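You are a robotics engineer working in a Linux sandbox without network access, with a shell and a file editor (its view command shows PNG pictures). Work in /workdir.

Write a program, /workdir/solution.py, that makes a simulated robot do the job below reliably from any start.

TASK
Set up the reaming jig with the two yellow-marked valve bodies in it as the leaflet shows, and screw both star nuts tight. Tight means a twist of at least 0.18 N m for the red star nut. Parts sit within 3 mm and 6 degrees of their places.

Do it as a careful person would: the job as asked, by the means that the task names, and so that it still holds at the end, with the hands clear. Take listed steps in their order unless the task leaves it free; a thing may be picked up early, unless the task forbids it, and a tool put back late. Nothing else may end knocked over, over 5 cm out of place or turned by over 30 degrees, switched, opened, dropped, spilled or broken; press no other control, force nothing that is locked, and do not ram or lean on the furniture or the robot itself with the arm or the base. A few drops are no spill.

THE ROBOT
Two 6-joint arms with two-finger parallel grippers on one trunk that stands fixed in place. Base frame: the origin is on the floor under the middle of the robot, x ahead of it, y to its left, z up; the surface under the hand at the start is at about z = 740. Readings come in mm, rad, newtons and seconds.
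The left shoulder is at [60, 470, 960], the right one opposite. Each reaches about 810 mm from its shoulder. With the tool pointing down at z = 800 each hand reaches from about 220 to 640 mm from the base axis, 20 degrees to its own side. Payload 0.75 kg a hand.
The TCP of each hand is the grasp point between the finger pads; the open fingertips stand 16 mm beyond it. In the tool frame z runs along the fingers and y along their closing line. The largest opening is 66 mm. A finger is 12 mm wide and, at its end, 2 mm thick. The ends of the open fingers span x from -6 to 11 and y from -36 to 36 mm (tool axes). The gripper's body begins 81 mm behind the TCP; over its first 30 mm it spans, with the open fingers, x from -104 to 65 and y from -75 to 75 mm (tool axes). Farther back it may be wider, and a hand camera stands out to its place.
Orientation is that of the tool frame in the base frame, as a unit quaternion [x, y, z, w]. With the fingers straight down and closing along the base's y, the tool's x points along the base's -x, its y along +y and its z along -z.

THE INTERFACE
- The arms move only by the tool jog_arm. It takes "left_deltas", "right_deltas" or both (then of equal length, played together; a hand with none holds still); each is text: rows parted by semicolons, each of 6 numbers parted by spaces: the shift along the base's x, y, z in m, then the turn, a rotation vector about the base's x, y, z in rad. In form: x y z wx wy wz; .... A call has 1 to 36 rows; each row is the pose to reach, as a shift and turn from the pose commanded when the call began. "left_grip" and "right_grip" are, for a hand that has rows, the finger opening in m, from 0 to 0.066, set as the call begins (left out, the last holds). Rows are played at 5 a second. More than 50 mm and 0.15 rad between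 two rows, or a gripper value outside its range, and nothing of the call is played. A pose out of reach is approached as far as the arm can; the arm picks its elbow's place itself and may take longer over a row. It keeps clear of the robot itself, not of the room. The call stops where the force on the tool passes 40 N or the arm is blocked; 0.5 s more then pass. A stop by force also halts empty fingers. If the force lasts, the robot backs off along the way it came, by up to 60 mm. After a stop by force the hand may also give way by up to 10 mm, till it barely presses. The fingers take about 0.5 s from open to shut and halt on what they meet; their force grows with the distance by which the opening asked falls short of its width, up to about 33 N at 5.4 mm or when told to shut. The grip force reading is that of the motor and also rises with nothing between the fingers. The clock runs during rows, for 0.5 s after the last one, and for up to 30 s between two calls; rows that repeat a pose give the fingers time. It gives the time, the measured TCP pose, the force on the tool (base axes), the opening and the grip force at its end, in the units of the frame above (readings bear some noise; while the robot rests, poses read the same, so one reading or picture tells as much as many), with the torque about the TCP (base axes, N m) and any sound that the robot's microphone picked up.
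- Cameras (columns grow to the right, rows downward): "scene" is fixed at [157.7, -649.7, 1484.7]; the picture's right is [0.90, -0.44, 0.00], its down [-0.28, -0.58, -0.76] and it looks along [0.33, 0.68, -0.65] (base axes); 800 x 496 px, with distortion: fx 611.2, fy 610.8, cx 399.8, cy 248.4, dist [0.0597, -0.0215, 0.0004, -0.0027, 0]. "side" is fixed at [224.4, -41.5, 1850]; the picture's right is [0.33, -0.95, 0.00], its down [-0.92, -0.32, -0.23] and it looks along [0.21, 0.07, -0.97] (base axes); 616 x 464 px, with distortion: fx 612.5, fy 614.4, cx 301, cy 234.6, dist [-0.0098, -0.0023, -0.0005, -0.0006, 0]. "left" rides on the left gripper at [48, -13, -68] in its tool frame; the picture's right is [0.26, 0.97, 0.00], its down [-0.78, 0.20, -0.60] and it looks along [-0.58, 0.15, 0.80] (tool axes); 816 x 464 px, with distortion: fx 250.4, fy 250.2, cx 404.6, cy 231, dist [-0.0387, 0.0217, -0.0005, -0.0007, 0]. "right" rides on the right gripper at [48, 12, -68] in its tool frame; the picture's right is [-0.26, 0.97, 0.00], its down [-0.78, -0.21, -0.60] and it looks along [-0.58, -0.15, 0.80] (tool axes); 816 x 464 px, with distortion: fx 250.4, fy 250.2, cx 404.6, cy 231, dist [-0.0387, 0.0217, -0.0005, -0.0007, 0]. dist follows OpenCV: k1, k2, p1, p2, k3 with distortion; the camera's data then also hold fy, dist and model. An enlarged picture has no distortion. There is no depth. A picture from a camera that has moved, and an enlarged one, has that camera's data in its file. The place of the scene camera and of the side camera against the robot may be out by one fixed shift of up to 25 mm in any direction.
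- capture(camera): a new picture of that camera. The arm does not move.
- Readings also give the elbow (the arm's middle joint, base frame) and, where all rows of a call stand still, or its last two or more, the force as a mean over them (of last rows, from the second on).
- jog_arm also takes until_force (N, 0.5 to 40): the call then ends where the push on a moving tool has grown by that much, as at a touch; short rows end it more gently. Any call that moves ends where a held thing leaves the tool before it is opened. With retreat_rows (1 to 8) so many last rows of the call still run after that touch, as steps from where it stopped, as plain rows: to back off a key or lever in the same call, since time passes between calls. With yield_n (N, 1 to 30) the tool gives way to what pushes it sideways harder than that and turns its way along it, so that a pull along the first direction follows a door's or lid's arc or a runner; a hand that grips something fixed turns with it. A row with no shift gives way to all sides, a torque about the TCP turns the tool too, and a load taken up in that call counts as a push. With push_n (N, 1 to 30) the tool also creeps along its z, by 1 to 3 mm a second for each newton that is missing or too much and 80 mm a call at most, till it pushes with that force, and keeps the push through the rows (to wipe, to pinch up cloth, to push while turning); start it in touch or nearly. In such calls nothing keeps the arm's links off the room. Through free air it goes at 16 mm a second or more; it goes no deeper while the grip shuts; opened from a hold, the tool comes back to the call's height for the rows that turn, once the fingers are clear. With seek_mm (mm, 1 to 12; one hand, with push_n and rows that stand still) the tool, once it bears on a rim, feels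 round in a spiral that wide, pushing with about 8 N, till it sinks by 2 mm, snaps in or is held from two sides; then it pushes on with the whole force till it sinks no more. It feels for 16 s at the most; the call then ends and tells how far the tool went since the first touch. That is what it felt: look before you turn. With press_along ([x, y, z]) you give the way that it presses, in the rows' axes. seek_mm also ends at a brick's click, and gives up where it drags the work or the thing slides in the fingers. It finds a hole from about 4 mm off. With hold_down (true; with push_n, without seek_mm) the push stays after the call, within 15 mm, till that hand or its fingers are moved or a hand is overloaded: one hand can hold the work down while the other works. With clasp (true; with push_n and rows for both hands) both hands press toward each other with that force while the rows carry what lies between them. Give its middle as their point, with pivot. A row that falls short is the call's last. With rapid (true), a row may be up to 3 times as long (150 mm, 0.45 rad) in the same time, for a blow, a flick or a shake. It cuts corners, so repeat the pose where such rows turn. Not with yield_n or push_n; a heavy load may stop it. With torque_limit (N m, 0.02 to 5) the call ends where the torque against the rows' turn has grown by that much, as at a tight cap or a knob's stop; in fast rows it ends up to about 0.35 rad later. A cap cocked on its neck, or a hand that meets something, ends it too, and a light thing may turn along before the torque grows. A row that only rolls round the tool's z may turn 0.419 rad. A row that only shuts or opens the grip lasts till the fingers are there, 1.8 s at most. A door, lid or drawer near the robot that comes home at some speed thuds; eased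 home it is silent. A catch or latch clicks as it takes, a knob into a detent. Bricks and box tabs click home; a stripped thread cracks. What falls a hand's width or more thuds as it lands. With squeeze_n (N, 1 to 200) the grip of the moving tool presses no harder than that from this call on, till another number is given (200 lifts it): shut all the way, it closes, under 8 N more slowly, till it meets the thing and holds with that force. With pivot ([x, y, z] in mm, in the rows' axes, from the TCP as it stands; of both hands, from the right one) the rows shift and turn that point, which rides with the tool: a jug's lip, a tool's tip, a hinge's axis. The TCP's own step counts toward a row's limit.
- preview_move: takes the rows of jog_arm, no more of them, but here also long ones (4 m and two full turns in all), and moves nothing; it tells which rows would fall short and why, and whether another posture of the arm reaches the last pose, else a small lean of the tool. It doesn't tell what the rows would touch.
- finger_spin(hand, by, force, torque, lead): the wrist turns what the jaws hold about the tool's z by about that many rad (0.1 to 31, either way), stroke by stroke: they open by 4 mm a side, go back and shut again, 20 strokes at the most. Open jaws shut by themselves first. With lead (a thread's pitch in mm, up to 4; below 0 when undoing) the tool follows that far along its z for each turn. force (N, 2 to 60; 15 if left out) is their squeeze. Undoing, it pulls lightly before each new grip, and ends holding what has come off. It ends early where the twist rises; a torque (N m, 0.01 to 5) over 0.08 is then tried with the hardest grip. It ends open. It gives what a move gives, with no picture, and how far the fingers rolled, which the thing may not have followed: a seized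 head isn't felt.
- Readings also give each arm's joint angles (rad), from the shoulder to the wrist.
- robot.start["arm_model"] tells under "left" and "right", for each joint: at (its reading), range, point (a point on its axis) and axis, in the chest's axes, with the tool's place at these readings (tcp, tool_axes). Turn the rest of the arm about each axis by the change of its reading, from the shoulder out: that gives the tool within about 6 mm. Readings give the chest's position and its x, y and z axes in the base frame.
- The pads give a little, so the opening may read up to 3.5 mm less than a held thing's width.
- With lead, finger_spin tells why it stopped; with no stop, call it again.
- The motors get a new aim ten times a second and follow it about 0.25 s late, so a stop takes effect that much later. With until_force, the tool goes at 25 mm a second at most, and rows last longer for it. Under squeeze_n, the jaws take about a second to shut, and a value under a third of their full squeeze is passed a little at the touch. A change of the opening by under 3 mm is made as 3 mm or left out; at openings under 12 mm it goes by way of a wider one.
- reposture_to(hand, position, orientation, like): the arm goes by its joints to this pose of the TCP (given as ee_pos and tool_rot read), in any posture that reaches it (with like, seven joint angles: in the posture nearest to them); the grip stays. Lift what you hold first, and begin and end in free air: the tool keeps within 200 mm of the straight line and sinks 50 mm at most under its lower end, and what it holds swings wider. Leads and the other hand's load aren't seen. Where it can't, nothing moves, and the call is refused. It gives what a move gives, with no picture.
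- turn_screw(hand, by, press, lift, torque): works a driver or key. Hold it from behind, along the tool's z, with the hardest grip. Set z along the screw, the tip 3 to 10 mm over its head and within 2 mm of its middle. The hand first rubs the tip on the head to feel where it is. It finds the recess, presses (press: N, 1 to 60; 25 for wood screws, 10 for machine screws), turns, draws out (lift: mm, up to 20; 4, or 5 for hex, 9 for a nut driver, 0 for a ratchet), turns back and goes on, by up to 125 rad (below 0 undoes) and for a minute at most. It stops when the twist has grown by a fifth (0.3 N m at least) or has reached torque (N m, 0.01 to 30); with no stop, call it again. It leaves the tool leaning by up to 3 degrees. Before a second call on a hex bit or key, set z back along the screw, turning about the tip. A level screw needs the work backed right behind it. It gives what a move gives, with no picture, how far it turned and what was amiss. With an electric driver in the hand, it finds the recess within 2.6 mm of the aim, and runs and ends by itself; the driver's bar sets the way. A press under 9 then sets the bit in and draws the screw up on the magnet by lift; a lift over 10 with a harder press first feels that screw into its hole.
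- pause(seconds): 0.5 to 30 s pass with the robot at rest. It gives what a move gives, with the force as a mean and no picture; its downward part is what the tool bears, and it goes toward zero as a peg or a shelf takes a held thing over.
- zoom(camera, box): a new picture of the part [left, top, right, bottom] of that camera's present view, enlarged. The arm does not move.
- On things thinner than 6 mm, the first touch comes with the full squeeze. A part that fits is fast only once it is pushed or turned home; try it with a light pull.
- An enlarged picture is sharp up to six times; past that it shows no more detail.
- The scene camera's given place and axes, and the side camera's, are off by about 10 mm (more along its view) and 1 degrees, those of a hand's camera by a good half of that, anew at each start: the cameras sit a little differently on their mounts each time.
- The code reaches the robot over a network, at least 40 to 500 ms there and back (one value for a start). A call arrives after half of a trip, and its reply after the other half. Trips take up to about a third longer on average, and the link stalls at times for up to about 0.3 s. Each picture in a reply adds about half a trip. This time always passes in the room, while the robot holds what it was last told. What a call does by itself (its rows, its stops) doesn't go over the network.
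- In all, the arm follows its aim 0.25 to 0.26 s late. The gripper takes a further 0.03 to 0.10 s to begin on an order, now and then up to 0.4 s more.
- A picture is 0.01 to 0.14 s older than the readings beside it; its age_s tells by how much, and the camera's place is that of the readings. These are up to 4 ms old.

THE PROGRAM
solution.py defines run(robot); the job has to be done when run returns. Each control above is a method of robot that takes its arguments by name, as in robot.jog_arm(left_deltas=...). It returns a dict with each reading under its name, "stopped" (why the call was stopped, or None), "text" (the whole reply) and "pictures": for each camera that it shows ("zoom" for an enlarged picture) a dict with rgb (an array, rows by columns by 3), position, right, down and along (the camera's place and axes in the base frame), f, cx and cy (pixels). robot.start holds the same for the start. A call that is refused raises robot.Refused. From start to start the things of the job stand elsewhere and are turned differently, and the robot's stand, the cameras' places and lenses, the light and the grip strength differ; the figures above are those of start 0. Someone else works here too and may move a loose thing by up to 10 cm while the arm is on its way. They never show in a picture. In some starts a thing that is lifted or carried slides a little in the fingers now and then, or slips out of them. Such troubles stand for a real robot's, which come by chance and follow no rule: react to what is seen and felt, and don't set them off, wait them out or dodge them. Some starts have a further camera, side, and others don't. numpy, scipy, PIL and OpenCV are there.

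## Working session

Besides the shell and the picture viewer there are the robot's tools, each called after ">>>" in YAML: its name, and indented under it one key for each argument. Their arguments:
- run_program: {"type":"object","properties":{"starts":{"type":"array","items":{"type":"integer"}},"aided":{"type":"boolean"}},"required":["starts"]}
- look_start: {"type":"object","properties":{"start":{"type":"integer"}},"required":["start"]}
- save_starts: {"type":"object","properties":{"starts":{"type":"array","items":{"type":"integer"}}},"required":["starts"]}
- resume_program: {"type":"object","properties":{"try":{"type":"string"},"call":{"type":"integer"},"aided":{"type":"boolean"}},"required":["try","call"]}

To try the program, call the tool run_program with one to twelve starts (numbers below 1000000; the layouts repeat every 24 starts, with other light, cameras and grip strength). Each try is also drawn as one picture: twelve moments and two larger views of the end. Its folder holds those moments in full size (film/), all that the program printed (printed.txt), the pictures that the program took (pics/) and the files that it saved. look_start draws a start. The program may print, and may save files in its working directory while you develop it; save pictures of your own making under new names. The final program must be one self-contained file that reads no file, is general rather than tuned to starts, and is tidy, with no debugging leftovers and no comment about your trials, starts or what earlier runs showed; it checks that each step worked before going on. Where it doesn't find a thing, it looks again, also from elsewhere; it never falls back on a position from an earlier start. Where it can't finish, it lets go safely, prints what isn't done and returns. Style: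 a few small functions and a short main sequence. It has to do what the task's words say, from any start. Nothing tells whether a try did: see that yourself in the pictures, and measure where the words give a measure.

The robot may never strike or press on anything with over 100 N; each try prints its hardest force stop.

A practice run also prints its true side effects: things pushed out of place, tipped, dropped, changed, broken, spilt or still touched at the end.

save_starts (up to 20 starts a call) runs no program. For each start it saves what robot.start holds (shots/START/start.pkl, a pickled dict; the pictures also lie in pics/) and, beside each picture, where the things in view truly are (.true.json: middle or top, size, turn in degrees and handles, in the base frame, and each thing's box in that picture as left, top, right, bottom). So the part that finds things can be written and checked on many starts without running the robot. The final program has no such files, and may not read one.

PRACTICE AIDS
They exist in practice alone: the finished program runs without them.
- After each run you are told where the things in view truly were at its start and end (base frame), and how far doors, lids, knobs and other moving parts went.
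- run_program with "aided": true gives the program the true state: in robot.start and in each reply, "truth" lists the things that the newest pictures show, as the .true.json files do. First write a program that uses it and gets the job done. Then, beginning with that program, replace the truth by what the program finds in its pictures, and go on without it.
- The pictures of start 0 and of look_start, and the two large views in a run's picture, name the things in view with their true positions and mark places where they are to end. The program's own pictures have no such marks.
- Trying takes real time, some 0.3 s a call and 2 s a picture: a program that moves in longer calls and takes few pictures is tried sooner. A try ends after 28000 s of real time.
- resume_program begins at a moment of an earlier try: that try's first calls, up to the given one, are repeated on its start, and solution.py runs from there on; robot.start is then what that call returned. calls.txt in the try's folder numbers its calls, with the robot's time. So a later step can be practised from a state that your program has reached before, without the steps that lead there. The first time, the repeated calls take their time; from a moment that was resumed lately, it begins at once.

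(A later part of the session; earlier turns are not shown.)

```bash
cd /workdir; cat src/h_work.py
```

```text
from g_bench import *  #dev


# ---------------------------------------------------------------- taking and putting

# Fingers that are told to shut all the way would shoot a slipping thing off the table.
SQUEEZE = 7.
AIMS = np.r_[np.zeros((2, 3)), ring(1.5, 0, 4), ring(2.8, 0, 6)]


def locate(bench, arm, thing):
    """Looks at a loose thing from close by, and fails if it is not where it was."""
    before = thing.place
    view = bench.look(arm)
    if thing not in bench.things:
        raise Trouble(f'the {thing.kind.name} has gone')
    height = apply(thing.place, thing.kind.corners)[:, 2].min() - TABLE
    guess, sink = (raised(thing.place, -height), 1.) if height < 4 else (thing.place, 2.)
    lean = .008 if thing.upright and (thing.kind is PILLAR or height < 4) else .05
    guesses = [(guess, 2.), (guess, 6.)]
    if thing.kind in (BUSH, NUT):
        guesses.append((guess @ pose(thing.kind.middle) @ UPSIDE_DOWN @ pose(-thing.kind.middle), 3.))
    fits = [refine(view, thing.kind, guess, bench.others(view, thing), slack, sink, lean) for guess, slack in guesses]
    log('  fits', *[share for _, share in fits])  #dev
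    place, share = max(fits, key=lambda fit: fit[1] + .1 * (fit is fits[0]))
    log('  locate', before, place, share)  #dev
    dev.snap(view, bench, 'locate', [Thing(thing.kind, place)], thing)  #dev
    if share < .45:
        bench.lose(thing)
        raise Trouble(f'the {thing.kind.name} does not show')
    thing.place, thing.doubt = thing.kind.turned(place, before), norm(apply(inv(camera(view)), thing.middle))
    moved = untwist(inv(before) @ thing.place)
    if norm(moved[:3]) > 10 or norm(moved[3:]) > 12 * DEG:
        raise Trouble(f'the {thing.kind.name} lies otherwise')


def take(bench, move):
    arm, thing, width, tool = move.arm, move.source.thing, move.width, move.take
    approach = inv(thing.place) @ tool
    hover = apply(thing.place, thing.kind.corners)[:, 2].max() + 14 - apply(tool, PAD)[2]
    outlook, points, wide = raised(tool, hover) @ pose((0, 0, -15)), bench.points(), min(66., width + 30)
    while room(arm, raised(outlook, -8), wide, points) < 5 and outlook[2, 3] < 1000:
        outlook = raised(outlook, 10)
    bench.travel(arm, outlook, wide)
    locate(bench, arm, thing)
    tool = thing.place @ approach
    if room(arm, tool, width + TAKING_PLAY, bench.points(thing)) < -1:
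        raise Trouble(f'something is in the way of the {thing.kind.name}')
    arm.slide(raised(tool, hover - 5), opening=width + TAKING_PLAY)
    arm.settle(raised(tool, hover - 5), 2., 4.)
    if norm(arm.miss(tool)[:2]) > 5:
        raise Trouble('the hand does not come to its place')
    arm.slide(raised(tool, 1))
    arm.settle(tool, 1.2, 1.2, tries=2)
    if arm.miss(tool)[2] < -1.2:
        tool = raised(tool, -arm.miss(tool)[2])
        arm.ease(raised(tool, .8))
    with suppress(Trouble):
        arm.grip(width - SQUEEZE)
    log('  gripped', arm.gap, width, arm.miss(tool))  #dev
    if arm.reply['stopped'] or arm.empty() or arm.gap > width + 3:
        arm.grip(width + TAKING_PLAY)
        arm.slide(raised(tool, hover))
        bench.lose(thing)
        raise Trouble(f'the {thing.kind.name} is not between the fingers')
    bench.things.remove(thing)
    arm.held, arm.grasp = thing, inv(arm.tool()) @ tool @ inv(move.grasp)
    arm.grasp[1, 3] = inv(move.grasp)[1, 3]
    arm.slide(raised(tool, move.source.rise))


def best_fit(view, kind, T, prior, moves, others, convincing):
    """Fits a thing from its expected pose and, if that does not convince, from other starts."""
    def fitted(start, reaches):
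        share, fit = fit_thing(view, kind, T, prior, reaches, others, start)
        moved = untwist(inv(T) @ fit)
        return share - .02 * math.sqrt(moved @ inv(prior) @ moved), fit
    fits = [fitted(T, (3, 2)), fitted(T, (7, 4, 2))]
    if max(score for score, _ in fits) < convincing:
        fits += [fitted(T @ move, (8, 4, 2)) for move in moves]
    return max(fits, key=lambda fit: fit[0])


def check_grasp(view):
    """Sees how the thing lies in the fingers, if it shows there."""
    arm = view.arm
    pads = inv(arm.grasp) @ pose(PAD)
    prior = adjoint(pads) @ spread(2.5, .7, 2.5, .02, .06, .03) @ adjoint(pads).T
    slips = [pads @ twist([x, 0, z, 0, pitch, 0]) @ inv(pads) for x, z, pitch in product((-4, 0, 4), (-4, 0, 4), (-.15, 0, .15))]
    share, T = best_fit(view, arm.held.kind, inv(arm.mount) @ arm.grasp, prior, slips, in_view(view, []), .8)
    d = untwist(pose(-PAD) @ arm.mount @ T @ inv(arm.grasp) @ pose(PAD)); log('  in hand', share, d[:3], np.degrees(d[3:]), arm.gap)  #dev
    if share > .35:
        arm.grasp = arm.mount @ T
    else:
        arm.held.doubt = np.inf
    return share > .35


def lower(arm, place, entry):
    """Lowers the held thing in light steps till it sinks no more. Gives how far above its place it stays."""
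    tool, foot = place @ inv(arm.grasp), apply(arm.grasp, (0, 0, arm.held.kind.corners[:, 2].min()))
    stalls = 0
    trace = []  #dev
    for _ in range(30):
        miss = arm.miss(tool, foot)
        height, inside = -miss[2], -miss[2] < entry - 2.5
        trace.append(miss)  #dev
        if height < 0 or stalls > (1 if not entry else 4 if inside else 2):
            break
        if height > entry + 4.5 or (entry and height > entry + 1 and norm(miss[:2]) > .9 and not stalls):
            level = max(min(entry + 3, height), height - 7)
        else:
            level = max(height - (6 if height < entry - 6 and not stalls else 3.2 + stalls / 2), -3)
        shift = (ring(1.2, 0, 3)[stalls % 3] * (stalls > 0) - miss * (.6, .6, 0)) * inside
        arm.slide(pose(shift) @ raised(tool, level), touching=level < entry + 1 or stalls > 0)
        stalls = stalls + 1 if level < height - 2 and height + arm.miss(tool, foot)[2] < .6 else 0
    log('  lower', *trace)  #dev
    return height


def let_go(bench, arm):
    """Opens the fingers where the thing stands, and lifts them off it."""
    thing, tool = arm.held, arm.tool()
    thing.place = tool @ arm.grasp
    bench.things.append(thing)
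    arm.held = None
    arm.grip(arm.gap + 2 + PUTTING_PLAY)
    top = apply(thing.place, thing.kind.corners)[:, 2].max()
    arm.slide(raised(tool, top + 16 - apply(tool, PAD)[2]))
    return thing


def put(bench, arm, place, tool, entry):
    """Carries the held thing to a place and lets it in, aiming anew where it stays on a rim."""
    kind, blocked = arm.held.kind, 0
    place = kind.turned(place, tool @ arm.grasp, kind.choice)
    bench.travel(arm, raised(place @ inv(arm.grasp), entry + 14))
    for offset in AIMS:
        view = bench.look(arm)
        if not check_grasp(view) and (entry or arm.empty()):
            raise Trouble(f'the {kind.name} does not show in the fingers')
        dev.snap(view, bench, 'above')  #dev
        seen = view.jig @ inv(bench.jig.place) @ place if view.jig is not None and entry else place
        if not entry and kind.shape.distance(apply(inv(place), bench.points())) < 5:
            raise Trouble('the place is not free')
        height = lower(arm, pose(offset) @ seen, entry)
        if height < max(.6 * entry, 3):
            return
        arm.slide(raised(place @ inv(arm.grasp), max(entry, height) + 8), touching=True)
        blocked += height > entry + 6
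        if blocked > 1:
            break
    raise Trouble(f'the {kind.name} does not go in')


def seen_in_seat(bench, arm, thing):
    """Looks at a thing in the jig. Gives the share of its edges found, its pose, and the pose that it should have."""
    kind, view = thing.kind, bench.look(arm)
    eye = camera(view) if view.jig is None else bench.jig.place @ inv(view.jig) @ camera(view)
    place = kind.turned(raised(bench.jig.place @ thing.seat, -thing.sunk), thing.place, kind.choice)
    middle = adjoint(pose(kind.middle))
    prior = middle @ spread(3, 3, 4, *[3 / kind.radius] * 3) @ middle.T
    cocked = [pose((x, y, 3.5), turn(y / kind.radius, -x / kind.radius, 0)) for x, y, _ in ring(4, 0, 4)]
    moves = [inv(place) @ thing.place, *cocked, *map(pose, ring(4, 7, 4))]
    share, T = best_fit(view, kind, inv(eye) @ place, prior, moves, bench.others(view, thing), .95)
    log('  seat', share, apply(inv(place) @ eye @ T, kind.middle) - kind.middle, np.degrees(tilt(place, eye @ T)))  #dev
    dev.snap(view, bench, 'seat', [Thing(kind, camera(view) @ T)], thing)  #dev
    return share, eye @ T, place


def check_seat(bench, arm, thing):
    """Looks, twice if need be, whether a thing sits in its seat; if not, it counts as loose where it is."""
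    for rise in (0, 25):
        if rise:
            arm.slide(raised(arm.tool(), rise) @ pose((12, 0, 0)))
        share, seen, place = seen_in_seat(bench, arm, thing)
        off = apply(seen, thing.kind.middle) - apply(place, thing.kind.middle)
        sight = apply(place, thing.kind.middle) - apply(arm.tool(), arm.mount[:3, 3])
        # Nothing can sit lower than its seat: that much of the offset is an error of distance.
        off -= min(off[2], 0) * sight / sight[2]
        if share > .45 and norm(off) < 3 and tilt(seen, place) < max(4 * DEG, 2.7 / thing.kind.radius):
            thing.place = place
            return
    thing.place, thing.seat = seen, None
    if share < .55:
        bench.lose(thing)
    raise Trouble(f'the {thing.kind.name} is not in its seat')


# ---------------------------------------------------------------- the star nuts

STEP, TWIST, WIDE = 10 * DEG, .33, 46.


def stroke_range(arm, place, grasp, points):
    """The longest stretch of yaws over which a hand can go round a nut's axis, from its clockwise end."""
    tools = [place @ spin(0, 0, k * STEP) @ grasp for k in range(36)]
    qs = [arm.solve(tool) for tool in tools]
    fine = [arm.allows(q, -.1) and np.abs(q - last).max() < .45 and arm.aloft(tool) and room(arm, tool, WIDE, points, 8) > 6
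            for tool, q, last in zip(tools, qs, np.roll(qs, 1, 0))]
    length, first = max(((fine * 2 + [False]).index(False, k) - k, k) for k in range(36))
    return first * STEP, (first + min(length - 1, 22)) * STEP


def plan_strokes(bench, nut):
    """The arm, the grasp and the stretch of yaws that suit a nut best."""
    place, points, plans = bench.jig.place @ nut.seat, bench.points(nut), []
    points = points[norm(points[:, :2] - place[:2, 3], axis=1) < 280]
    for arm, grasp in product(bench.arms, grasps(NUT)[0][:17]):
        low, high = stroke_range(arm, raised(place, -THREAD), grasp, points)
        plans.append(((high - low) * grasp[2, 2] ** 2, arm, grasp, low, high))
    merit, *plan = max(plans, key=lambda plan: plan[0])
    if merit <= 0:
        raise Trouble('no hand can turn the star nut')
    return plan


def swing(arm, place, grasp, start, end, sink=0.):
    """Takes the hand round a nut's axis."""
    shares = np.linspace(0, 1, math.ceil(abs(end - start) / .12) + 1)
    arm.follow([arm.solve(raised(place, -sink * t) @ spin(0, 0, start + t * (end - start)) @ grasp) for t in shares], touching=True)


def stroke(arm, nut, place, grasp, start, end, feel):
    """Grips a nut and turns it clockwise, feeling for the twist near the end of its way. Gives the greatest twist."""
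    tool = raised(place, -min(nut.sunk, THREAD)) @ spin(0, 0, start) @ grasp
    arm.slide(tool)
    arm.settle(tool, 1., 1., tries=3)
    arm.grip(0)
    if not 28 < arm.gap < 37:
        raise Trouble('the star nut is not between the fingers')
    yaw, felt = start, 0.
    while yaw > end + .01 and felt < TWIST:
        by = min(yaw - end, 1.5 * STEP if feel and nut.sunk > THREAD - 1 else 2 * PI)
        swing(arm, raised(place, -min(nut.sunk, THREAD) - 1.5), grasp, yaw, yaw - by, PITCH * by / (2 * PI))
        yaw, nut.sunk = yaw - by, nut.sunk + PITCH * by / (2 * PI)
        felt = max(felt, arm.reply[arm.name + '_wrist_torque'][2])
    log('  stroke', nut.sunk, inv(place) @ arm.tool() @ inv(grasp), felt, arm.gap)  #dev
    arm.grip(WIDE)
    swing(arm, raised(place, -min(nut.sunk, THREAD)), grasp, yaw, start)
    return felt


def screw(bench, nut, tight):
    """Screws a nut down to its washer, or on until the twist shows twice that it is tight."""
    recover(bench)
    arm, grasp, low, high = plan_strokes(bench, nut)
    log('NOTE screw', arm.name, np.degrees(tilt(grasp, DOWN)), np.degrees(high - low), nut.sunk)  #dev
    bench.travel(arm, raised(bench.jig.place @ nut.seat, 22) @ spin(0, 0, high) @ grasp, WIDE)
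    view = bench.look(arm)
    place = (bench.jig.place if view.jig is None else view.jig) @ nut.seat
    depth, twists = THREAD + (3 if tight else -.2), [0., 0.]
    while nut.sunk < depth - .01 and min(twists[-2:]) < TWIST:
        twists.append(stroke(arm, nut, place, grasp, high, max(low, high - (depth - nut.sunk) / PITCH * 2 * PI), tight))
    log('NOTE sunk', nut.sunk, *twists[-3:])  #dev
    nut.sunk = min(nut.sunk, THREAD + .5)
    arm.slide(raised(arm.tool(), 24))
    share, seen, place = seen_in_seat(bench, arm, nut)
    nut.place, high = place, seen[2, 3] - place[2, 3]
    if share > .4 and high > 3:
        nut.sunk = max(0., nut.sunk - high)
        raise Trouble('the star nut has not come down')
    # Weak fingers ride over the lobes of a tight nut a little short of the full twist.
    if share < .4 or (tight and sorted(twists[-4:])[-2] < TWIST - .06):
        raise Trouble('the star nut is not tight')


# ---------------------------------------------------------------- the job

def resting_places(bench, kind, points, rests):
    """Free poses in which a thing can be put down for a change of grasp, each with its depth of entry."""
    found = [(hole, kind.entry) for hole in bench.holes(kind) if kind is PILLAR]
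    free = (bench.bare > 0).astype(np.uint8)
    free[tuple(((points[:, :2] - bench.cells[0, 0, :2]) / 10).round().astype(int).clip(0, np.array(free.shape) - 1).T)] = 0
    space = 10 * cv2.distanceTransform(free, cv2.DIST_L2, 5) - min(kind.radius, 40)
    cost = 3 * np.maximum(50 - space, 0) + 1e4 * (space < 12)
    for number, y in enumerate((0, 0, -200, 200, 0, 0, 0)):
        spot = bench.cells[np.unravel_index((cost + norm(bench.cells - (340, y, TABLE), axis=2)).argmin(), cost.shape)]
        cost += 1e4 * (norm(bench.cells - spot, axis=2) < 80)
        near = points[norm(points - spot, axis=1) < kind.radius + 100]
        for rest in rests if number < 4 else rests[:1]:
            for yaw in np.arange(0, (kind.period if rest[2, 2] > .9 else 2 * PI) - .01, PI / 4) if rest[2, 2] < .9 or kind.period else [0]:
                place = flat(*spot, yaw) @ rest
                if rest[2, 2] > -.9 and kind.shape.distance(apply(inv(place), near)) > 8:
                    found.append((place, 0.))
    return found


def obstacles(bench, without, after=None):
    """Points on what stands in the way now, or once the steps up to a kind are done."""
    kinds = STEPS[:STEPS.index(after) + 1] if after else []
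    return np.concatenate([bench.points(*without)] + [apply(bench.jig.place @ seat, kind.shape.skin()) for kind in kinds for seat in kind.seats])


def source(bench, thing, after=None, without=()):
    entry = thing.kind.entry * (thing.middle[2] > TABLE + PLATE + 10)
    return Station(bench, thing.kind, thing.place, obstacles(bench, [thing, *without], after), entry, thing=thing)


def open_seats(bench, kind):
    return [seat for seat in kind.seats if not any(thing.seat is seat for thing in bench.built(kind))]


def plan(bench, things, seats, early=False):
    """For each seat, the first move on the best way of one of the things to it. Early, they go to a resting place first."""
    kind, sources = things[0].kind, [source(bench, thing) for thing in things]
    points = obstacles(bench, [] if things[1:] else things, STEPS[STEPS.index(kind) - 1] if early and kind is not VEE else None)
    tipped = [kind.rest(pose(axes=thing.place[:3, :3])) for thing in things if not thing.upright]
    rests = kind.rests[:1] + tipped if kind is VALVE else kind.rests if tipped or kind is PILLAR else kind.rests[:1]
    places = resting_places(bench, kind, points, rests)
    for seat in seats:
        target = Station(bench, kind, bench.jig.place @ seat, points, kind.entry, PUTTING_PLAY, seat)
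        if seat is seats[0] or kind is PILLAR:
            stops = [Station(bench, kind, place, points, entry) for place, entry in places if norm(place - target.place) > 1]
        move = route(sources, stops, target, not early)
        if move:
            yield move, seat


def set_down(bench, arm):
    """Puts the held thing on a free place: upright if the grasp allows, else on another face, else as it hangs."""
    kind, points = arm.held.kind, bench.points()
    rests = [*kind.rests, kind.rest(pose(axes=(arm.tool() @ arm.grasp)[:3, :3]))]
    places = [(place @ spin(0, 0, 2 * PI * k / kind.turns), entry) for place, entry in resting_places(bench, kind, points, rests)
              for k in range(kind.turns) if not entry or arm.held.doubt < np.inf]
    tools = np.array([place for place, _ in places]).reshape(-1, 4, 4) @ inv(arm.grasp)
    ranks = [np.isclose([rest[2, 2] for rest in rests], place[2, 2], atol=1e-4).argmax() for place, _ in places]
    costs = strain(arm, tools, 28) + bench.grudge(arm, tools) + 10 * np.array(ranks)
    for k in np.argsort(costs)[:np.count_nonzero(costs < np.inf)]:
        if room(arm, tools[k], arm.gap + PUTTING_PLAY, points) > 4:
            bench.failures.append((arm, tools[k]))
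            put(bench, arm, places[k][0], tools[k], places[k][1])
            bench.failures.pop()
            return let_go(bench, arm)
    raise Trouble(f'no place for the {kind.name}')


def recover(bench):
    """After a failed move: frees the hands, and finds what has fallen."""
    for arm in bench.arms:
        if arm.held and arm.empty():
            arm.held.place = arm.tool() @ arm.grasp
            log('NOTE lost', arm.held.place)  #dev
            bench.lose(arm.held)
            arm.held = None
        if arm.held:
            set_down(bench, arm)
    if bench.fallen:
        bench.search(bench.fallen)


def review(bench, thing, seat):
    """Looks from the side whether a thing sits in a seat, and counts it as built in or as loose accordingly."""
    with suppress(Trouble):
        arm = bench.look_at(thing.middle, 0, 35 * DEG, 140).arm
        thing.seat = seat
        check_seat(bench, arm, thing)


def carry(bench, move):
    """Takes a thing from one station to another."""
    thing, arm, tool = move.source.thing, move.arm, move.take
    log('MOVE', thing.kind.name, thing.place, 'relay' if move.target.seat is None else move.target.seat[:2, 3], move.target.place, arm.name, move.width, move.cost, move.take, move.put)  #dev
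    bench.last = origin = thing.middle
    try:
        take(bench, move)
        tool = move.put
        put(bench, arm, move.target.place, tool, move.target.entry)
    except Trouble:
        if norm(thing.middle - origin) < 10 and not (arm.held and arm.empty()):
            bench.failures.append((arm, tool))
        raise
    let_go(bench, arm)
    if move.target.seat is not None:
        thing.seat = move.target.seat
        check_seat(bench, arm, thing)


def move_aside(bench, things):
    """Takes the first of these things that can be moved to a resting place."""
    for thing in things:
        for move, _ in plan(bench, [thing], open_seats(bench, thing.kind)[:1], early=True):
            carry(bench, move)
            return True
    return False


def hemmed_in(bench, thing):
    return source(bench, thing).ease() == np.inf


def make_room(bench, thing):
    """Moves aside the loose neighbour that is most in the way of taking a thing."""
    near = [other for other in bench.loose() if other.kind in STEPS[2:] and 1 < norm(other.middle - thing.middle) < 150]
    return move_aside(bench, sorted(near, key=lambda other: (source(bench, thing, None, [other]).ease(),
                                                             norm(other.middle - thing.middle))))


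def fetch_early(bench, kind):
    """Brings out from behind the jig what could hardly be reached over it after this step."""
    def barred(thing):
        without = bench.loose() if hemmed_in(bench, thing) else []
        now, soon, last = (source(bench, thing, after, without) for after in (None, kind, thing.kind))
        return last.ease() > 4 and soon.ease() > now.ease() + 1

    recover(bench)
    for _ in range(5):
        near = [thing for thing in bench.loose() if thing.kind in STEPS and thing.kind is not PILLAR
                and norm(thing.middle - bench.jig.middle) < 260 and barred(thing)]
        near.sort(key=lambda thing: source(bench, thing).ease())
        if not move_aside(bench, near) and not any(make_room(bench, thing) for thing in near if hemmed_in(bench, thing)):
            return


def build(bench, kind):
    """Brings one more thing of a kind into the jig; the hardest seat comes first."""
    dev.save(bench)  #dev
    recover(bench)
    bench.search(kind)
    for thing, seat in product(bench.loose(kind), open_seats(bench, kind)):
        if thing.upright and norm(thing.middle - apply(bench.jig.place @ seat, kind.middle)) < 7:
            review(bench, thing, seat)
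    seats = open_seats(bench, kind)
    things = sorted(bench.loose(kind), key=lambda thing: thing.doubt)[:len(seats)]
    things = [thing for thing in things if bench.floor(thing.middle) > TABLE][:1] or things
    if seats and not things:
        raise Barred(f'no {kind.name} was found')
    for _ in range(4 if seats else 0):
        move, seat = max(plan(bench, things, seats), key=lambda planned: planned[0].cost, default=(None, None))
        if not move:
            if not make_room(bench, things[0]):
                raise Barred(f'no hand can take the {kind.name}')
            break
        carry(bench, move)
        if move.target.seat is not None:
            return
        things, seats = [move.source.thing], [seat]
    if seats:
        raise Trouble(f'a {kind.name} is not at its seat yet')


def insist(tries, step, *arguments):
    """Repeats a step till it works."""
    for left in reversed(range(tries)):
        try:
            return step(*arguments)
        except Trouble as trouble:
            log('TROUBLE', trouble)  #dev
            if not left:
                raise


def take_out(bench, thing):
    """Moves a thing from the jig to a resting place."""
    recover(bench)
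    thing.seat = None
    if thing in bench.things and bench.floor(thing.middle) > TABLE:
        move_aside(bench, [thing])


def check_supports(bench, kind):
    """Clears the jig of a valve body or bridge that will not sit, and looks at what it has to rest on."""
    for thing in bench.loose(kind):
        insist(3, take_out, bench, thing)
    for thing in bench.built(VEE if kind is VALVE else VALVE):
        if all(norm(thing.middle - other.middle) > 55 for other in bench.built(kind)):
            review(bench, thing, thing.seat)


def dismantle(bench, kind):
    """Takes the jig apart as far as it takes to find and reach a thing that has fallen into it or behind it."""
    for thing in bench.built(WASHER) + bench.built(BUSH) + bench.built(BRIDGE):
        insist(3, take_out, bench, thing)
    bench.last, bench.fallen = bench.jig.middle, kind
    recover(bench)
    for stuck in [thing for thing in bench.loose(kind) if hemmed_in(bench, thing)]:
        for thing in sorted(bench.built(VALVE) + bench.built(PILLAR), key=lambda thing: norm(thing.middle - stuck.middle))[:2]:
            insist(3, take_out, bench, thing)
            if move_aside(bench, [stuck]):
                break


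def fill(bench, kind):
    """Fills the seats of a kind."""
    if open_seats(bench, kind):
        with suppress(Trouble):
            insist(4, fetch_early, bench, kind)
    while open_seats(bench, kind):
        insist(4, build, bench, kind)


def assemble(bench):
    """Goes through the leaflet's steps, and through them again where one keeps failing."""
    for left in reversed(range(5)):
        try:
            for kind in STEPS:
                fill(bench, kind)
            return
        except Trouble as trouble:
            if not left:
                raise
            log('NOTE step back', kind.name, trouble)  #dev
            with suppress(Trouble):
                if isinstance(trouble, Barred) and left % 2 == 0 and not bench.built(NUT):
                    dismantle(bench, kind)
                elif kind in (VALVE, BRIDGE):
                    check_supports(bench, kind)


def withdraw(bench):
    """Sets down what the hands hold and takes them clear."""
    with suppress(Trouble):
        insist(3, recover, bench)
    for arm in bench.arms if bench.jig else ():
        with suppress(Trouble):
            insist(3, bench.travel_alone, arm, arm.parking)


def job(bench):
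    bench.survey()
    assemble(bench)
    # One nut screwed home alone would tip the bridge, so both are run down before either is tightened.
    first, second = bench.built(NUT)
    for nut, tight in ((first, False), (second, True), (first, True)):
        dev.save(bench)  #dev
        insist(3, screw, bench, nut, tight)


def run(robot):
    bench = Bench(robot)
    try:
        job(bench)
    except Trouble as trouble:
        missing = [kind.name for kind in STEPS if len(bench.built(kind)) < len(kind.seats)]
        print(f'Not done: {trouble}. Still to go in: {", ".join(missing) or "nothing"}; the star nuts are not both tight.')
    withdraw(bench)
```

```bash
cd /workdir; cat src/g_bench.py
```

```text
from f_plan import *  #dev


# ---------------------------------------------------------------- the bench

SURVEY = [(290, 420, 1040, -15, -5), (470, 400, 1040, -15, 3), (540, 300, 1050, -15, 12), (500, 130, 1040, -15, 15),
          (470, 170, 1010, -75, 8), (380, 120, 1030, -20, 0), (290, 100, 1030, -15, -5)]
SURVEY_CHANGES = [(0, 0), (40, -25), (-30, 20)]
LOOSE = [FULL_RACK, VEE, VALVE, BRIDGE, BUSH, WASHER, NUT]


class Bench:
    """The two arms, and what they have seen of the table."""

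    def __init__(self, robot):
        self.arms = tuple(Arm(robot, name) for name in SIDES)
        self.arms[0].partner, self.arms[1].partner = self.arms[::-1]
        self.jig, self.things, self.failures = None, [], []
        self.last, self.fallen, self.upset, self.swings = np.array([450., 0, TABLE]), None, set(), [0, .6, -.6]
        self.cells = np.stack(np.meshgrid(np.arange(200., 1000, 10), np.arange(-850., 850, 10), [TABLE], indexing='ij'), -1)[:, :, 0]
        self.bare, self.taken, self.pale = np.zeros((3, *self.cells.shape[:2]))

    def loose(self, kind=None):
        return [thing for thing in self.things if thing.seat is None and kind in (None, thing.kind)]

    def built(self, kind=None):
        return [thing for thing in self.things if thing.seat is not None and kind in (None, thing.kind)]

    def complete(self, kind):
        return len(self.loose(kind) + self.built(kind)) >= len(kind.seats)

    def holes(self, kind):
        """The seats and rack holes for a kind that are not known to be filled."""
        places = [self.jig.place @ seat for seat in kind.seats]
        places += [rack.place @ hole for rack in self.loose(RACK) for hole in RACK_HOLES if kind is PILLAR]
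        return [place for place in places
                if all(norm(thing.place[:3, 3] - place[:3, 3]) > 15 for thing in self.things if thing.kind is kind)]

    def on_table(self, point):
        return (np.abs(apply(inv(self.jig.place), point))[:2] < (600, 380)).all()

    def floors(self):
        """The flat things that another may come to lie on, each with its half size and the height of its top."""
        bridges = [(thing, (146, 20), thing.place[2, 3] + 12) for thing in self.things if thing.kind is BRIDGE and thing.upright]
        return [(self.jig, (150, 50), TABLE + PLATE), *bridges]

    def floor(self, point):
        """The height of the bridge, the jig's plate or the table under a point."""
        return max((top for thing, size, top in self.floors()
                    if (np.abs(apply(inv(thing.place), point))[:2] < size).all() and point[2] > top - 3), default=TABLE)

    def grudge(self, arm, tools):
        """An extra cost for tool poses like those at which an arm has failed."""
        return sum(3. * (norm(tools[..., :3, 3] - T[:3, 3], axis=-1) < 25) * ((tools * T)[..., :3, :3].sum((-1, -2)) > 2.9)
                   for failed, T in self.failures if failed is arm)

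    def carried(self, view):
        return [Thing(view.arm.held.kind, view.arm.tool(view.q) @ view.arm.grasp)] if view.arm.held else []

    def others(self, view, *things):
        """What may hide these things in a picture."""
        return in_view(view, [t for t in (self.jig, *self.things, *self.carried(view)) if t not in things])

    def walls(self):
        """Points round whatever large things stand behind the jig; the white leaflet leans back."""
        blocked = (self.taken > 0) & (self.bare == 0) & (self.cells[..., 0] > self.jig.place[0, 3] + 50)
        blocked = cv2.morphologyEx(blocked.astype(np.uint8), cv2.MORPH_OPEN, np.ones((5, 5), np.uint8))
        rim = blocked > cv2.erode(blocked, np.ones((5, 5), np.uint8))
        lean = .52 * (cv2.blur(self.pale * blocked, (7, 7)) > .4 * cv2.blur(self.taken * blocked, (7, 7)))[rim]
        return np.concatenate([self.cells[rim] + np.outer(lean, (height, 0, 0)) + (0, 0, height) for height in range(0, 261, 10)])

    def points(self, *without):
        """Points on all that the hand must keep off."""
        things = [thing for thing in (self.jig, *self.things) if thing not in without]
        return np.concatenate([self.walls()] + [apply(thing.place, thing.kind.shape.skin()) for thing in things])

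    def note(self, view):
        """Brings the loose things up to date with a picture."""
        masks, back = colours(view), inv(camera(view))
        known = [self.jig, *self.built(), *self.carried(view)]
        hidden = covered(view, in_view(view, known), 3)
        for thing in self.loose():
            whole = view.outline(thing.kind.shape, back @ thing.place)
            shown = whole & ~hidden
            if shown.sum() > max(40, .6 * whole.sum()) and view.inside(view.pixels(apply(back, thing.middle)), 8):
                if masks['mat'][shown].mean() > .85:
                    log('  gone', thing.kind.name, thing.place)  #dev
                    self.things.remove(thing)
                elif masks[thing.kind.colour][shown].mean() > .7 and thing.doubt < 1.3 * norm(apply(back, thing.middle)):
                    known += [thing] * (thing.kind not in (RACK, PILLAR))
        for new in sightings(view, masks, [kind for kind in LOOSE if kind not in self.upset], known):
            if new.kind is not FULL_RACK:
                self.enter(new)
            elif self.enter(Thing(RACK, new.place, new.doubt)):
                for hole in RACK_HOLES:
                    place, share = refine(view, PILLAR, new.place @ hole, in_view(view, known), 1.5, 1.)
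                    if share > .45:
                        self.enter(Thing(PILLAR, place, new.doubt))

    def chart(self, view):
        """Counts for each cell of the table how often it showed bare mat, something else, and something pale."""
        masks, hidden = colours(view), covered(view, self.others(view), 4)
        seen = apply(inv(camera(view)), self.cells)
        uv = view.pixels(seen)
        ok = view.inside(uv) & (norm(seen, axis=2) < 2.2 * np.minimum(seen[..., 2], camera(view)[2, 3] - TABLE))
        u, v = (uv * ok[..., None]).round().astype(int).transpose(2, 0, 1)
        self.bare += ok & ~hidden[v, u] & (cv2.erode(masks['mat'].view(np.uint8), np.ones((3, 3), np.uint8)) > 0)[v, u]
        self.taken += ok & ~hidden[v, u] & ~masks['mat'][v, u]
        self.pale += ok & ~hidden[v, u] & masks['steel'][v, u]

    def enter(self, new):
        """Takes a sighting into the list of things, unless a better one or a much larger thing holds its place."""
        rivals = [thing for thing in self.loose()
                  if thing.kind is new.kind is RACK or thing.overlaps(new) and {thing.kind, new.kind} != {RACK, PILLAR}]
        if not self.on_table(new.middle) or any(thing.doubt * new.kind.radius < new.doubt * thing.kind.radius for thing in rivals):
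            return False
        same = next((thing for thing in rivals if thing.kind is new.kind), None)
        self.things = [thing for thing in self.things if thing is same or thing not in rivals]
        if same:
            same.place, same.doubt = new.kind.turned(new.place, same.place), new.doubt
        else:
            log('  new', new.kind.name, new.place, new.doubt, [t.kind.name for t in rivals])  #dev
            self.things.append(new)
        return True

    def align(self, view, reach=8):
        """Calibrates an arm on the jig with the pillars and the bridge that are in it."""
        firm, shape = self.built(PILLAR) + self.built(BRIDGE), Shape().add(JIG.shape, np.eye(4))
        for thing in firm:
            shape.add(thing.kind.shape, thing.seat)
        return calibrate(view, self.jig.place, shape, self.others(view, self.jig, *firm), reach)

    def look(self, arm):
        """Takes a picture and learns from it. view.jig is the jig as the hand now reckons it, if it shows."""
        view = arm.look()
        view.jig = self.align(view)
        self.note(view)
        self.chart(view)
        return view

    def clear(self, arm, q, points, gap):
        """Whether the hand and its load can travel at these joint angles."""
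        tool = raised(arm.tool(q), -15)
        near = points[norm(points[:, :2] - tool[:2, 3], axis=1) < 260]
        if arm.held:
            kind, place = arm.held.kind, tool @ arm.grasp
            if apply(place, kind.corners)[:, 2].min() < TABLE + 10 or kind.shape.distance(apply(inv(place), near), 10) < 8:
                return False
        return (arm.held or tool[2, 3] > TABLE + 65) and room(arm, tool, gap, near, 10) > 8 and arm.aloft(tool)

    def travel(self, arm, goal, opening=None):
        """Takes a hand to a tool pose; the other hand makes way first."""
        if norm(arm.partner.tool()[:3, 3] - arm.partner.parking[:3, 3]) > 60:
            self.travel_alone(arm.partner, arm.partner.parking)
        self.travel_alone(arm, goal, opening)

    def travel_alone(self, arm, goal, opening=None):
        """Takes a hand up, across no higher than the things below it require, and down."""
        points, gap = self.points(), max(arm.gap, opening or 0)

        def least_level(q):
            for level in np.arange(min(arm.tool(q)[2, 3], 1090), 1100, 15):
                if self.clear(arm, arm.lifted(q, level), points, gap):
                    return level
            raise Trouble('no free way')

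        def column(q, level):
            foot = arm.tool(q)[2, 3]
            return [arm.lifted(q, z) for z in np.linspace(foot, level, math.ceil(abs(level - foot) / 30) + 1)]

        way = [arm.q, *arm.pace(arm.q, arm.solve(goal), 20)]
        steps = np.arange(len(way))
        levels = ([least_level(q) for q in way] - 14 * (np.abs(steps - steps[:, None]) - 2).clip(0)).max(1)
        up, down = column(way[0], levels[0])[1:], column(way[-1], levels[-1])[-2::-1]
        if up and (opening is not None or arm.adrift):
            arm.follow(up, 30)
            up = []
        if arm.adrift:
            with suppress(Trouble):
                arm.repose(arm.q - arm.give(arm.q)[0])
        arm.follow(up + [arm.lifted(q, level) for q, level in zip(way, levels)][1:], opening=opening, touching=True)
        arm.follow(down or way[-1:], 25, hold=2)

    def calibrate(self, arm):
        """Looks the table over from high up until the jig shows, and calibrates the arm on it."""
        views = []
        for shift, swing in SURVEY_CHANGES:
            for x, y, z, yaw, lean in SURVEY:
                tool = tool_pose((x + shift, y * arm.side, z), (yaw + swing) * DEG * arm.side, lean * DEG)
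                arm.follow([np.clip(arm.solve(tool), LOWEST - .15, HIGHEST)], hold=2)
                views.append(arm.look())
            arm.follow([arm.solve(arm.parking)])
            arm.mount = find_mount(views)
            found = find_jig(views)
            if found:
                break
        else:
            raise Trouble('the jig was not found')
        best, T = found
        if self.jig is None:
            seen = camera(best) @ T
            self.jig = Thing(JIG, flat(*seen[:2, 3], TABLE + PLATE, math.atan2(seen[1, 0], seen[0, 0])))
            log('jig', self.jig.place)  #dev
        calibrate(best, self.jig.place, JIG.shape, in_view(best, []), 4, T)
        for view in sorted(views, key=lambda view: norm(view.q - best.q))[1:]:
            self.align(view, 16)
        log(arm.name, np.degrees(arm.errors[:6]), arm.errors[6:12])  #dev
        return views

    def survey(self):
        for arm in self.arms:
            arm.repose(arm.solve(raised(arm.parking, 30)))
        views = [view for arm in self.arms for view in self.calibrate(arm)]
        for step, view in product((self.note, self.chart), views):
            step(view)
        for kind in STEPS:
            self.search(kind)

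    def look_at(self, spot, swing, slant, distance):
        """Looks at a spot with the nearer hand, slanting from above and turned from its outward direction."""
        arm, points = self.arms[int(spot[1] < 0)], self.points()
        outward = math.atan2(spot[1] - 470 * arm.side, spot[0] - 60) + swing
        eye = apply(flat(*spot, outward), distance * np.array([-math.sin(slant), 0, math.cos(slant)]))
        tool = tool_pose(eye, outward, slant - 18 * DEG) @ pose(-arm.mount[:3, 3])
        for rise in range(0, 200, 15):
            q = np.clip(arm.solve(raised(tool, rise), .8), LOWEST, HIGHEST)
            if self.clear(arm, q, points, 66.):
                self.travel(arm, arm.tool(q), 66.)
                return self.look(arm)
        raise Trouble('no place to look from')

    def strangers(self, view, kind):
        """The patches of a kind's colour and size, on the mat or the jig, that no known thing accounts for."""
        masks, back, under = colours(view), inv(camera(view)), [thing for thing, _, _ in self.floors()]
        hidden, mask = covered(view, [*self.others(view, *under), (studs_shape(), back @ self.jig.place)], 3), masks[kind.colour]
        jig, bridge = view.outline(JIG.shape, back @ self.jig.place, 2), covered(view, in_view(view, under[1:]), 2)
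        if kind.colour == 'brass':
            mask = mask | masks['metal'] & ~jig
        if kind.colour == 'steel':
            mask = grown(shrunk(mask & (shrunk(bridge, 4) | ~bridge & ~jig), 1), 1)
            mask = shrunk(grown(mask | marks(view, back @ self.jig.place) & ~grown(hidden | bridge, 2), 5), 5)
        for blob in blobs(mask, hidden, 5):
            spots = [spot_of(view, blob, top + 10) for _, _, top in self.floors()]
            spot = next((spot for spot in spots[::-1] if self.floor(spot) > spot[2] - 15), spot_of(view, blob, TABLE + 10))
            around = grown(blob, 7) & ~grown(blob, 3) & ~hidden
            scale = apply(back, spot)[2] / view.focal[0]
            sized = .2 < np.count_nonzero(blob) * (scale / kind.radius) ** 2 < 8 and shrunk(blob, int(3.5 / max(scale, .1))).any()
            apart = np.count_nonzero((masks['mat'] | jig | bridge) & around) > .65 * np.count_nonzero(around) + 10
            if sized and apart and self.on_table(spot) and masks[kind.colour][blob].mean() > .04:
                yield spot, Sight(view, blob, hidden | bridge & (spot is not spots[-1]), self.others(view))

    def check_stands(self, view, kind):
        """Takes in steel things that no colour sets off: one in a hole, or a pillar that mirrors the mat but for its collar."""
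        others, stands = self.others(view), self.holes(kind)
        if kind is PILLAR:
            collars = [blob for blob in blobs(colours(view)['steel'], covered(view, others, 3)) if np.count_nonzero(blob) < 1500]
            stands += [flat(*spot_of(view, collar, TABLE + 19)[:2], TABLE) @ kind.rests[0] for collar in collars]
        for stand in stands:
            seen = apply(inv(camera(view)) @ stand, kind.middle)
            if norm(seen) < 330 and view.inside(view.pixels(seen), 30) and not self.complete(kind):
                place, share = refine(view, kind, stand, others, 1.5, 1.)
                log('NOTE stand', stand, share, norm(seen)) if share > .5 else 0  #dev
                if share > .6:
                    self.enter(Thing(kind, place, norm(seen)))

    def examine(self, kind, spot, glimpse, side):
        """Looks at a patch from three sides, first from where it showed, and takes in the thing that lies there in whatever way."""
        sights = []
        for swing in sorted((0, .9, -.9), key=lambda swing: abs(swing - side)):
            with suppress(Trouble):
                view = self.look_at(spot, swing, 42 * DEG, max(220, 2 * kind.radius))
                dev.snap(view, self, 'examine')  #dev
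                near = [sight for place, sight in self.strangers(view, kind) if norm(place - spot) < 25 + kind.radius]
                sights += sorted(near, key=lambda sight: -np.count_nonzero(sight.blob))[:1]
            if not sights:
                return
        sights += [] if sights[1:] else [glimpse]
        score, place = pose_from(kind, sights, {self.floor(spot), self.floor(crossing(sights))})
        log('NOTE examined', len(sights), score, place, None if place is None else place[2, :3], dev.truth(kind, place))  #dev
        if score > (.57 if kind is PILLAR else .6):
            self.things.append(Thing(kind, place))
            dev.snap(sights[-1].view, self, 'found')  #dev

    def lose(self, thing):
        """Forgets where a thing is. From now on, those of its kind are not taken to stand upright."""
        self.things = [other for other in self.things if other is not thing]
        self.last, self.fallen = thing.middle, thing.kind
        self.upset.add(thing.kind)

    def search(self, kind):
        """Looks for the missing things of a kind, first where one was last and then all over the table."""
        jig, near, examined = self.jig.place[:3, 3], np.r_[self.last[:2], TABLE], []
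        spots = [(near, 0, 280), (near, .8, 330), (near, -.8, 330)]
        side = math.copysign(1, near[1])
        spots += [(jig + (20, 120 * end, 0), -.8 * end, 260) for end in (side, -side) if self.fallen]
        spots += [(jig + (x, y * side, -PLATE), self.swings[0], 350) for y in (110, 330, -110, -330) for x in (-130, 110)]
        for spot, swing, distance in spots:
            if self.complete(kind):
                break
            with suppress(Trouble):
                view = self.look_at(np.maximum(spot, (330, -700, 0)), swing, 22 * DEG, distance)
                dev.snap(view, self, 'search')  #dev
                if kind.colour == 'steel':
                    self.check_stands(view, kind)
                for place, sight in sorted(self.strangers(view, kind), key=lambda stranger: norm(stranger[0] - near))[:2]:
                    if not self.complete(kind) and all(norm(place - other) > 20 for other in examined):
                        examined.append(place)
                        self.examine(kind, place, sight, swing)
        else:
            self.swings = np.roll(self.swings, 1)
            self.upset -= {kind} if self.fallen is None else set()
        self.fallen = None
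```

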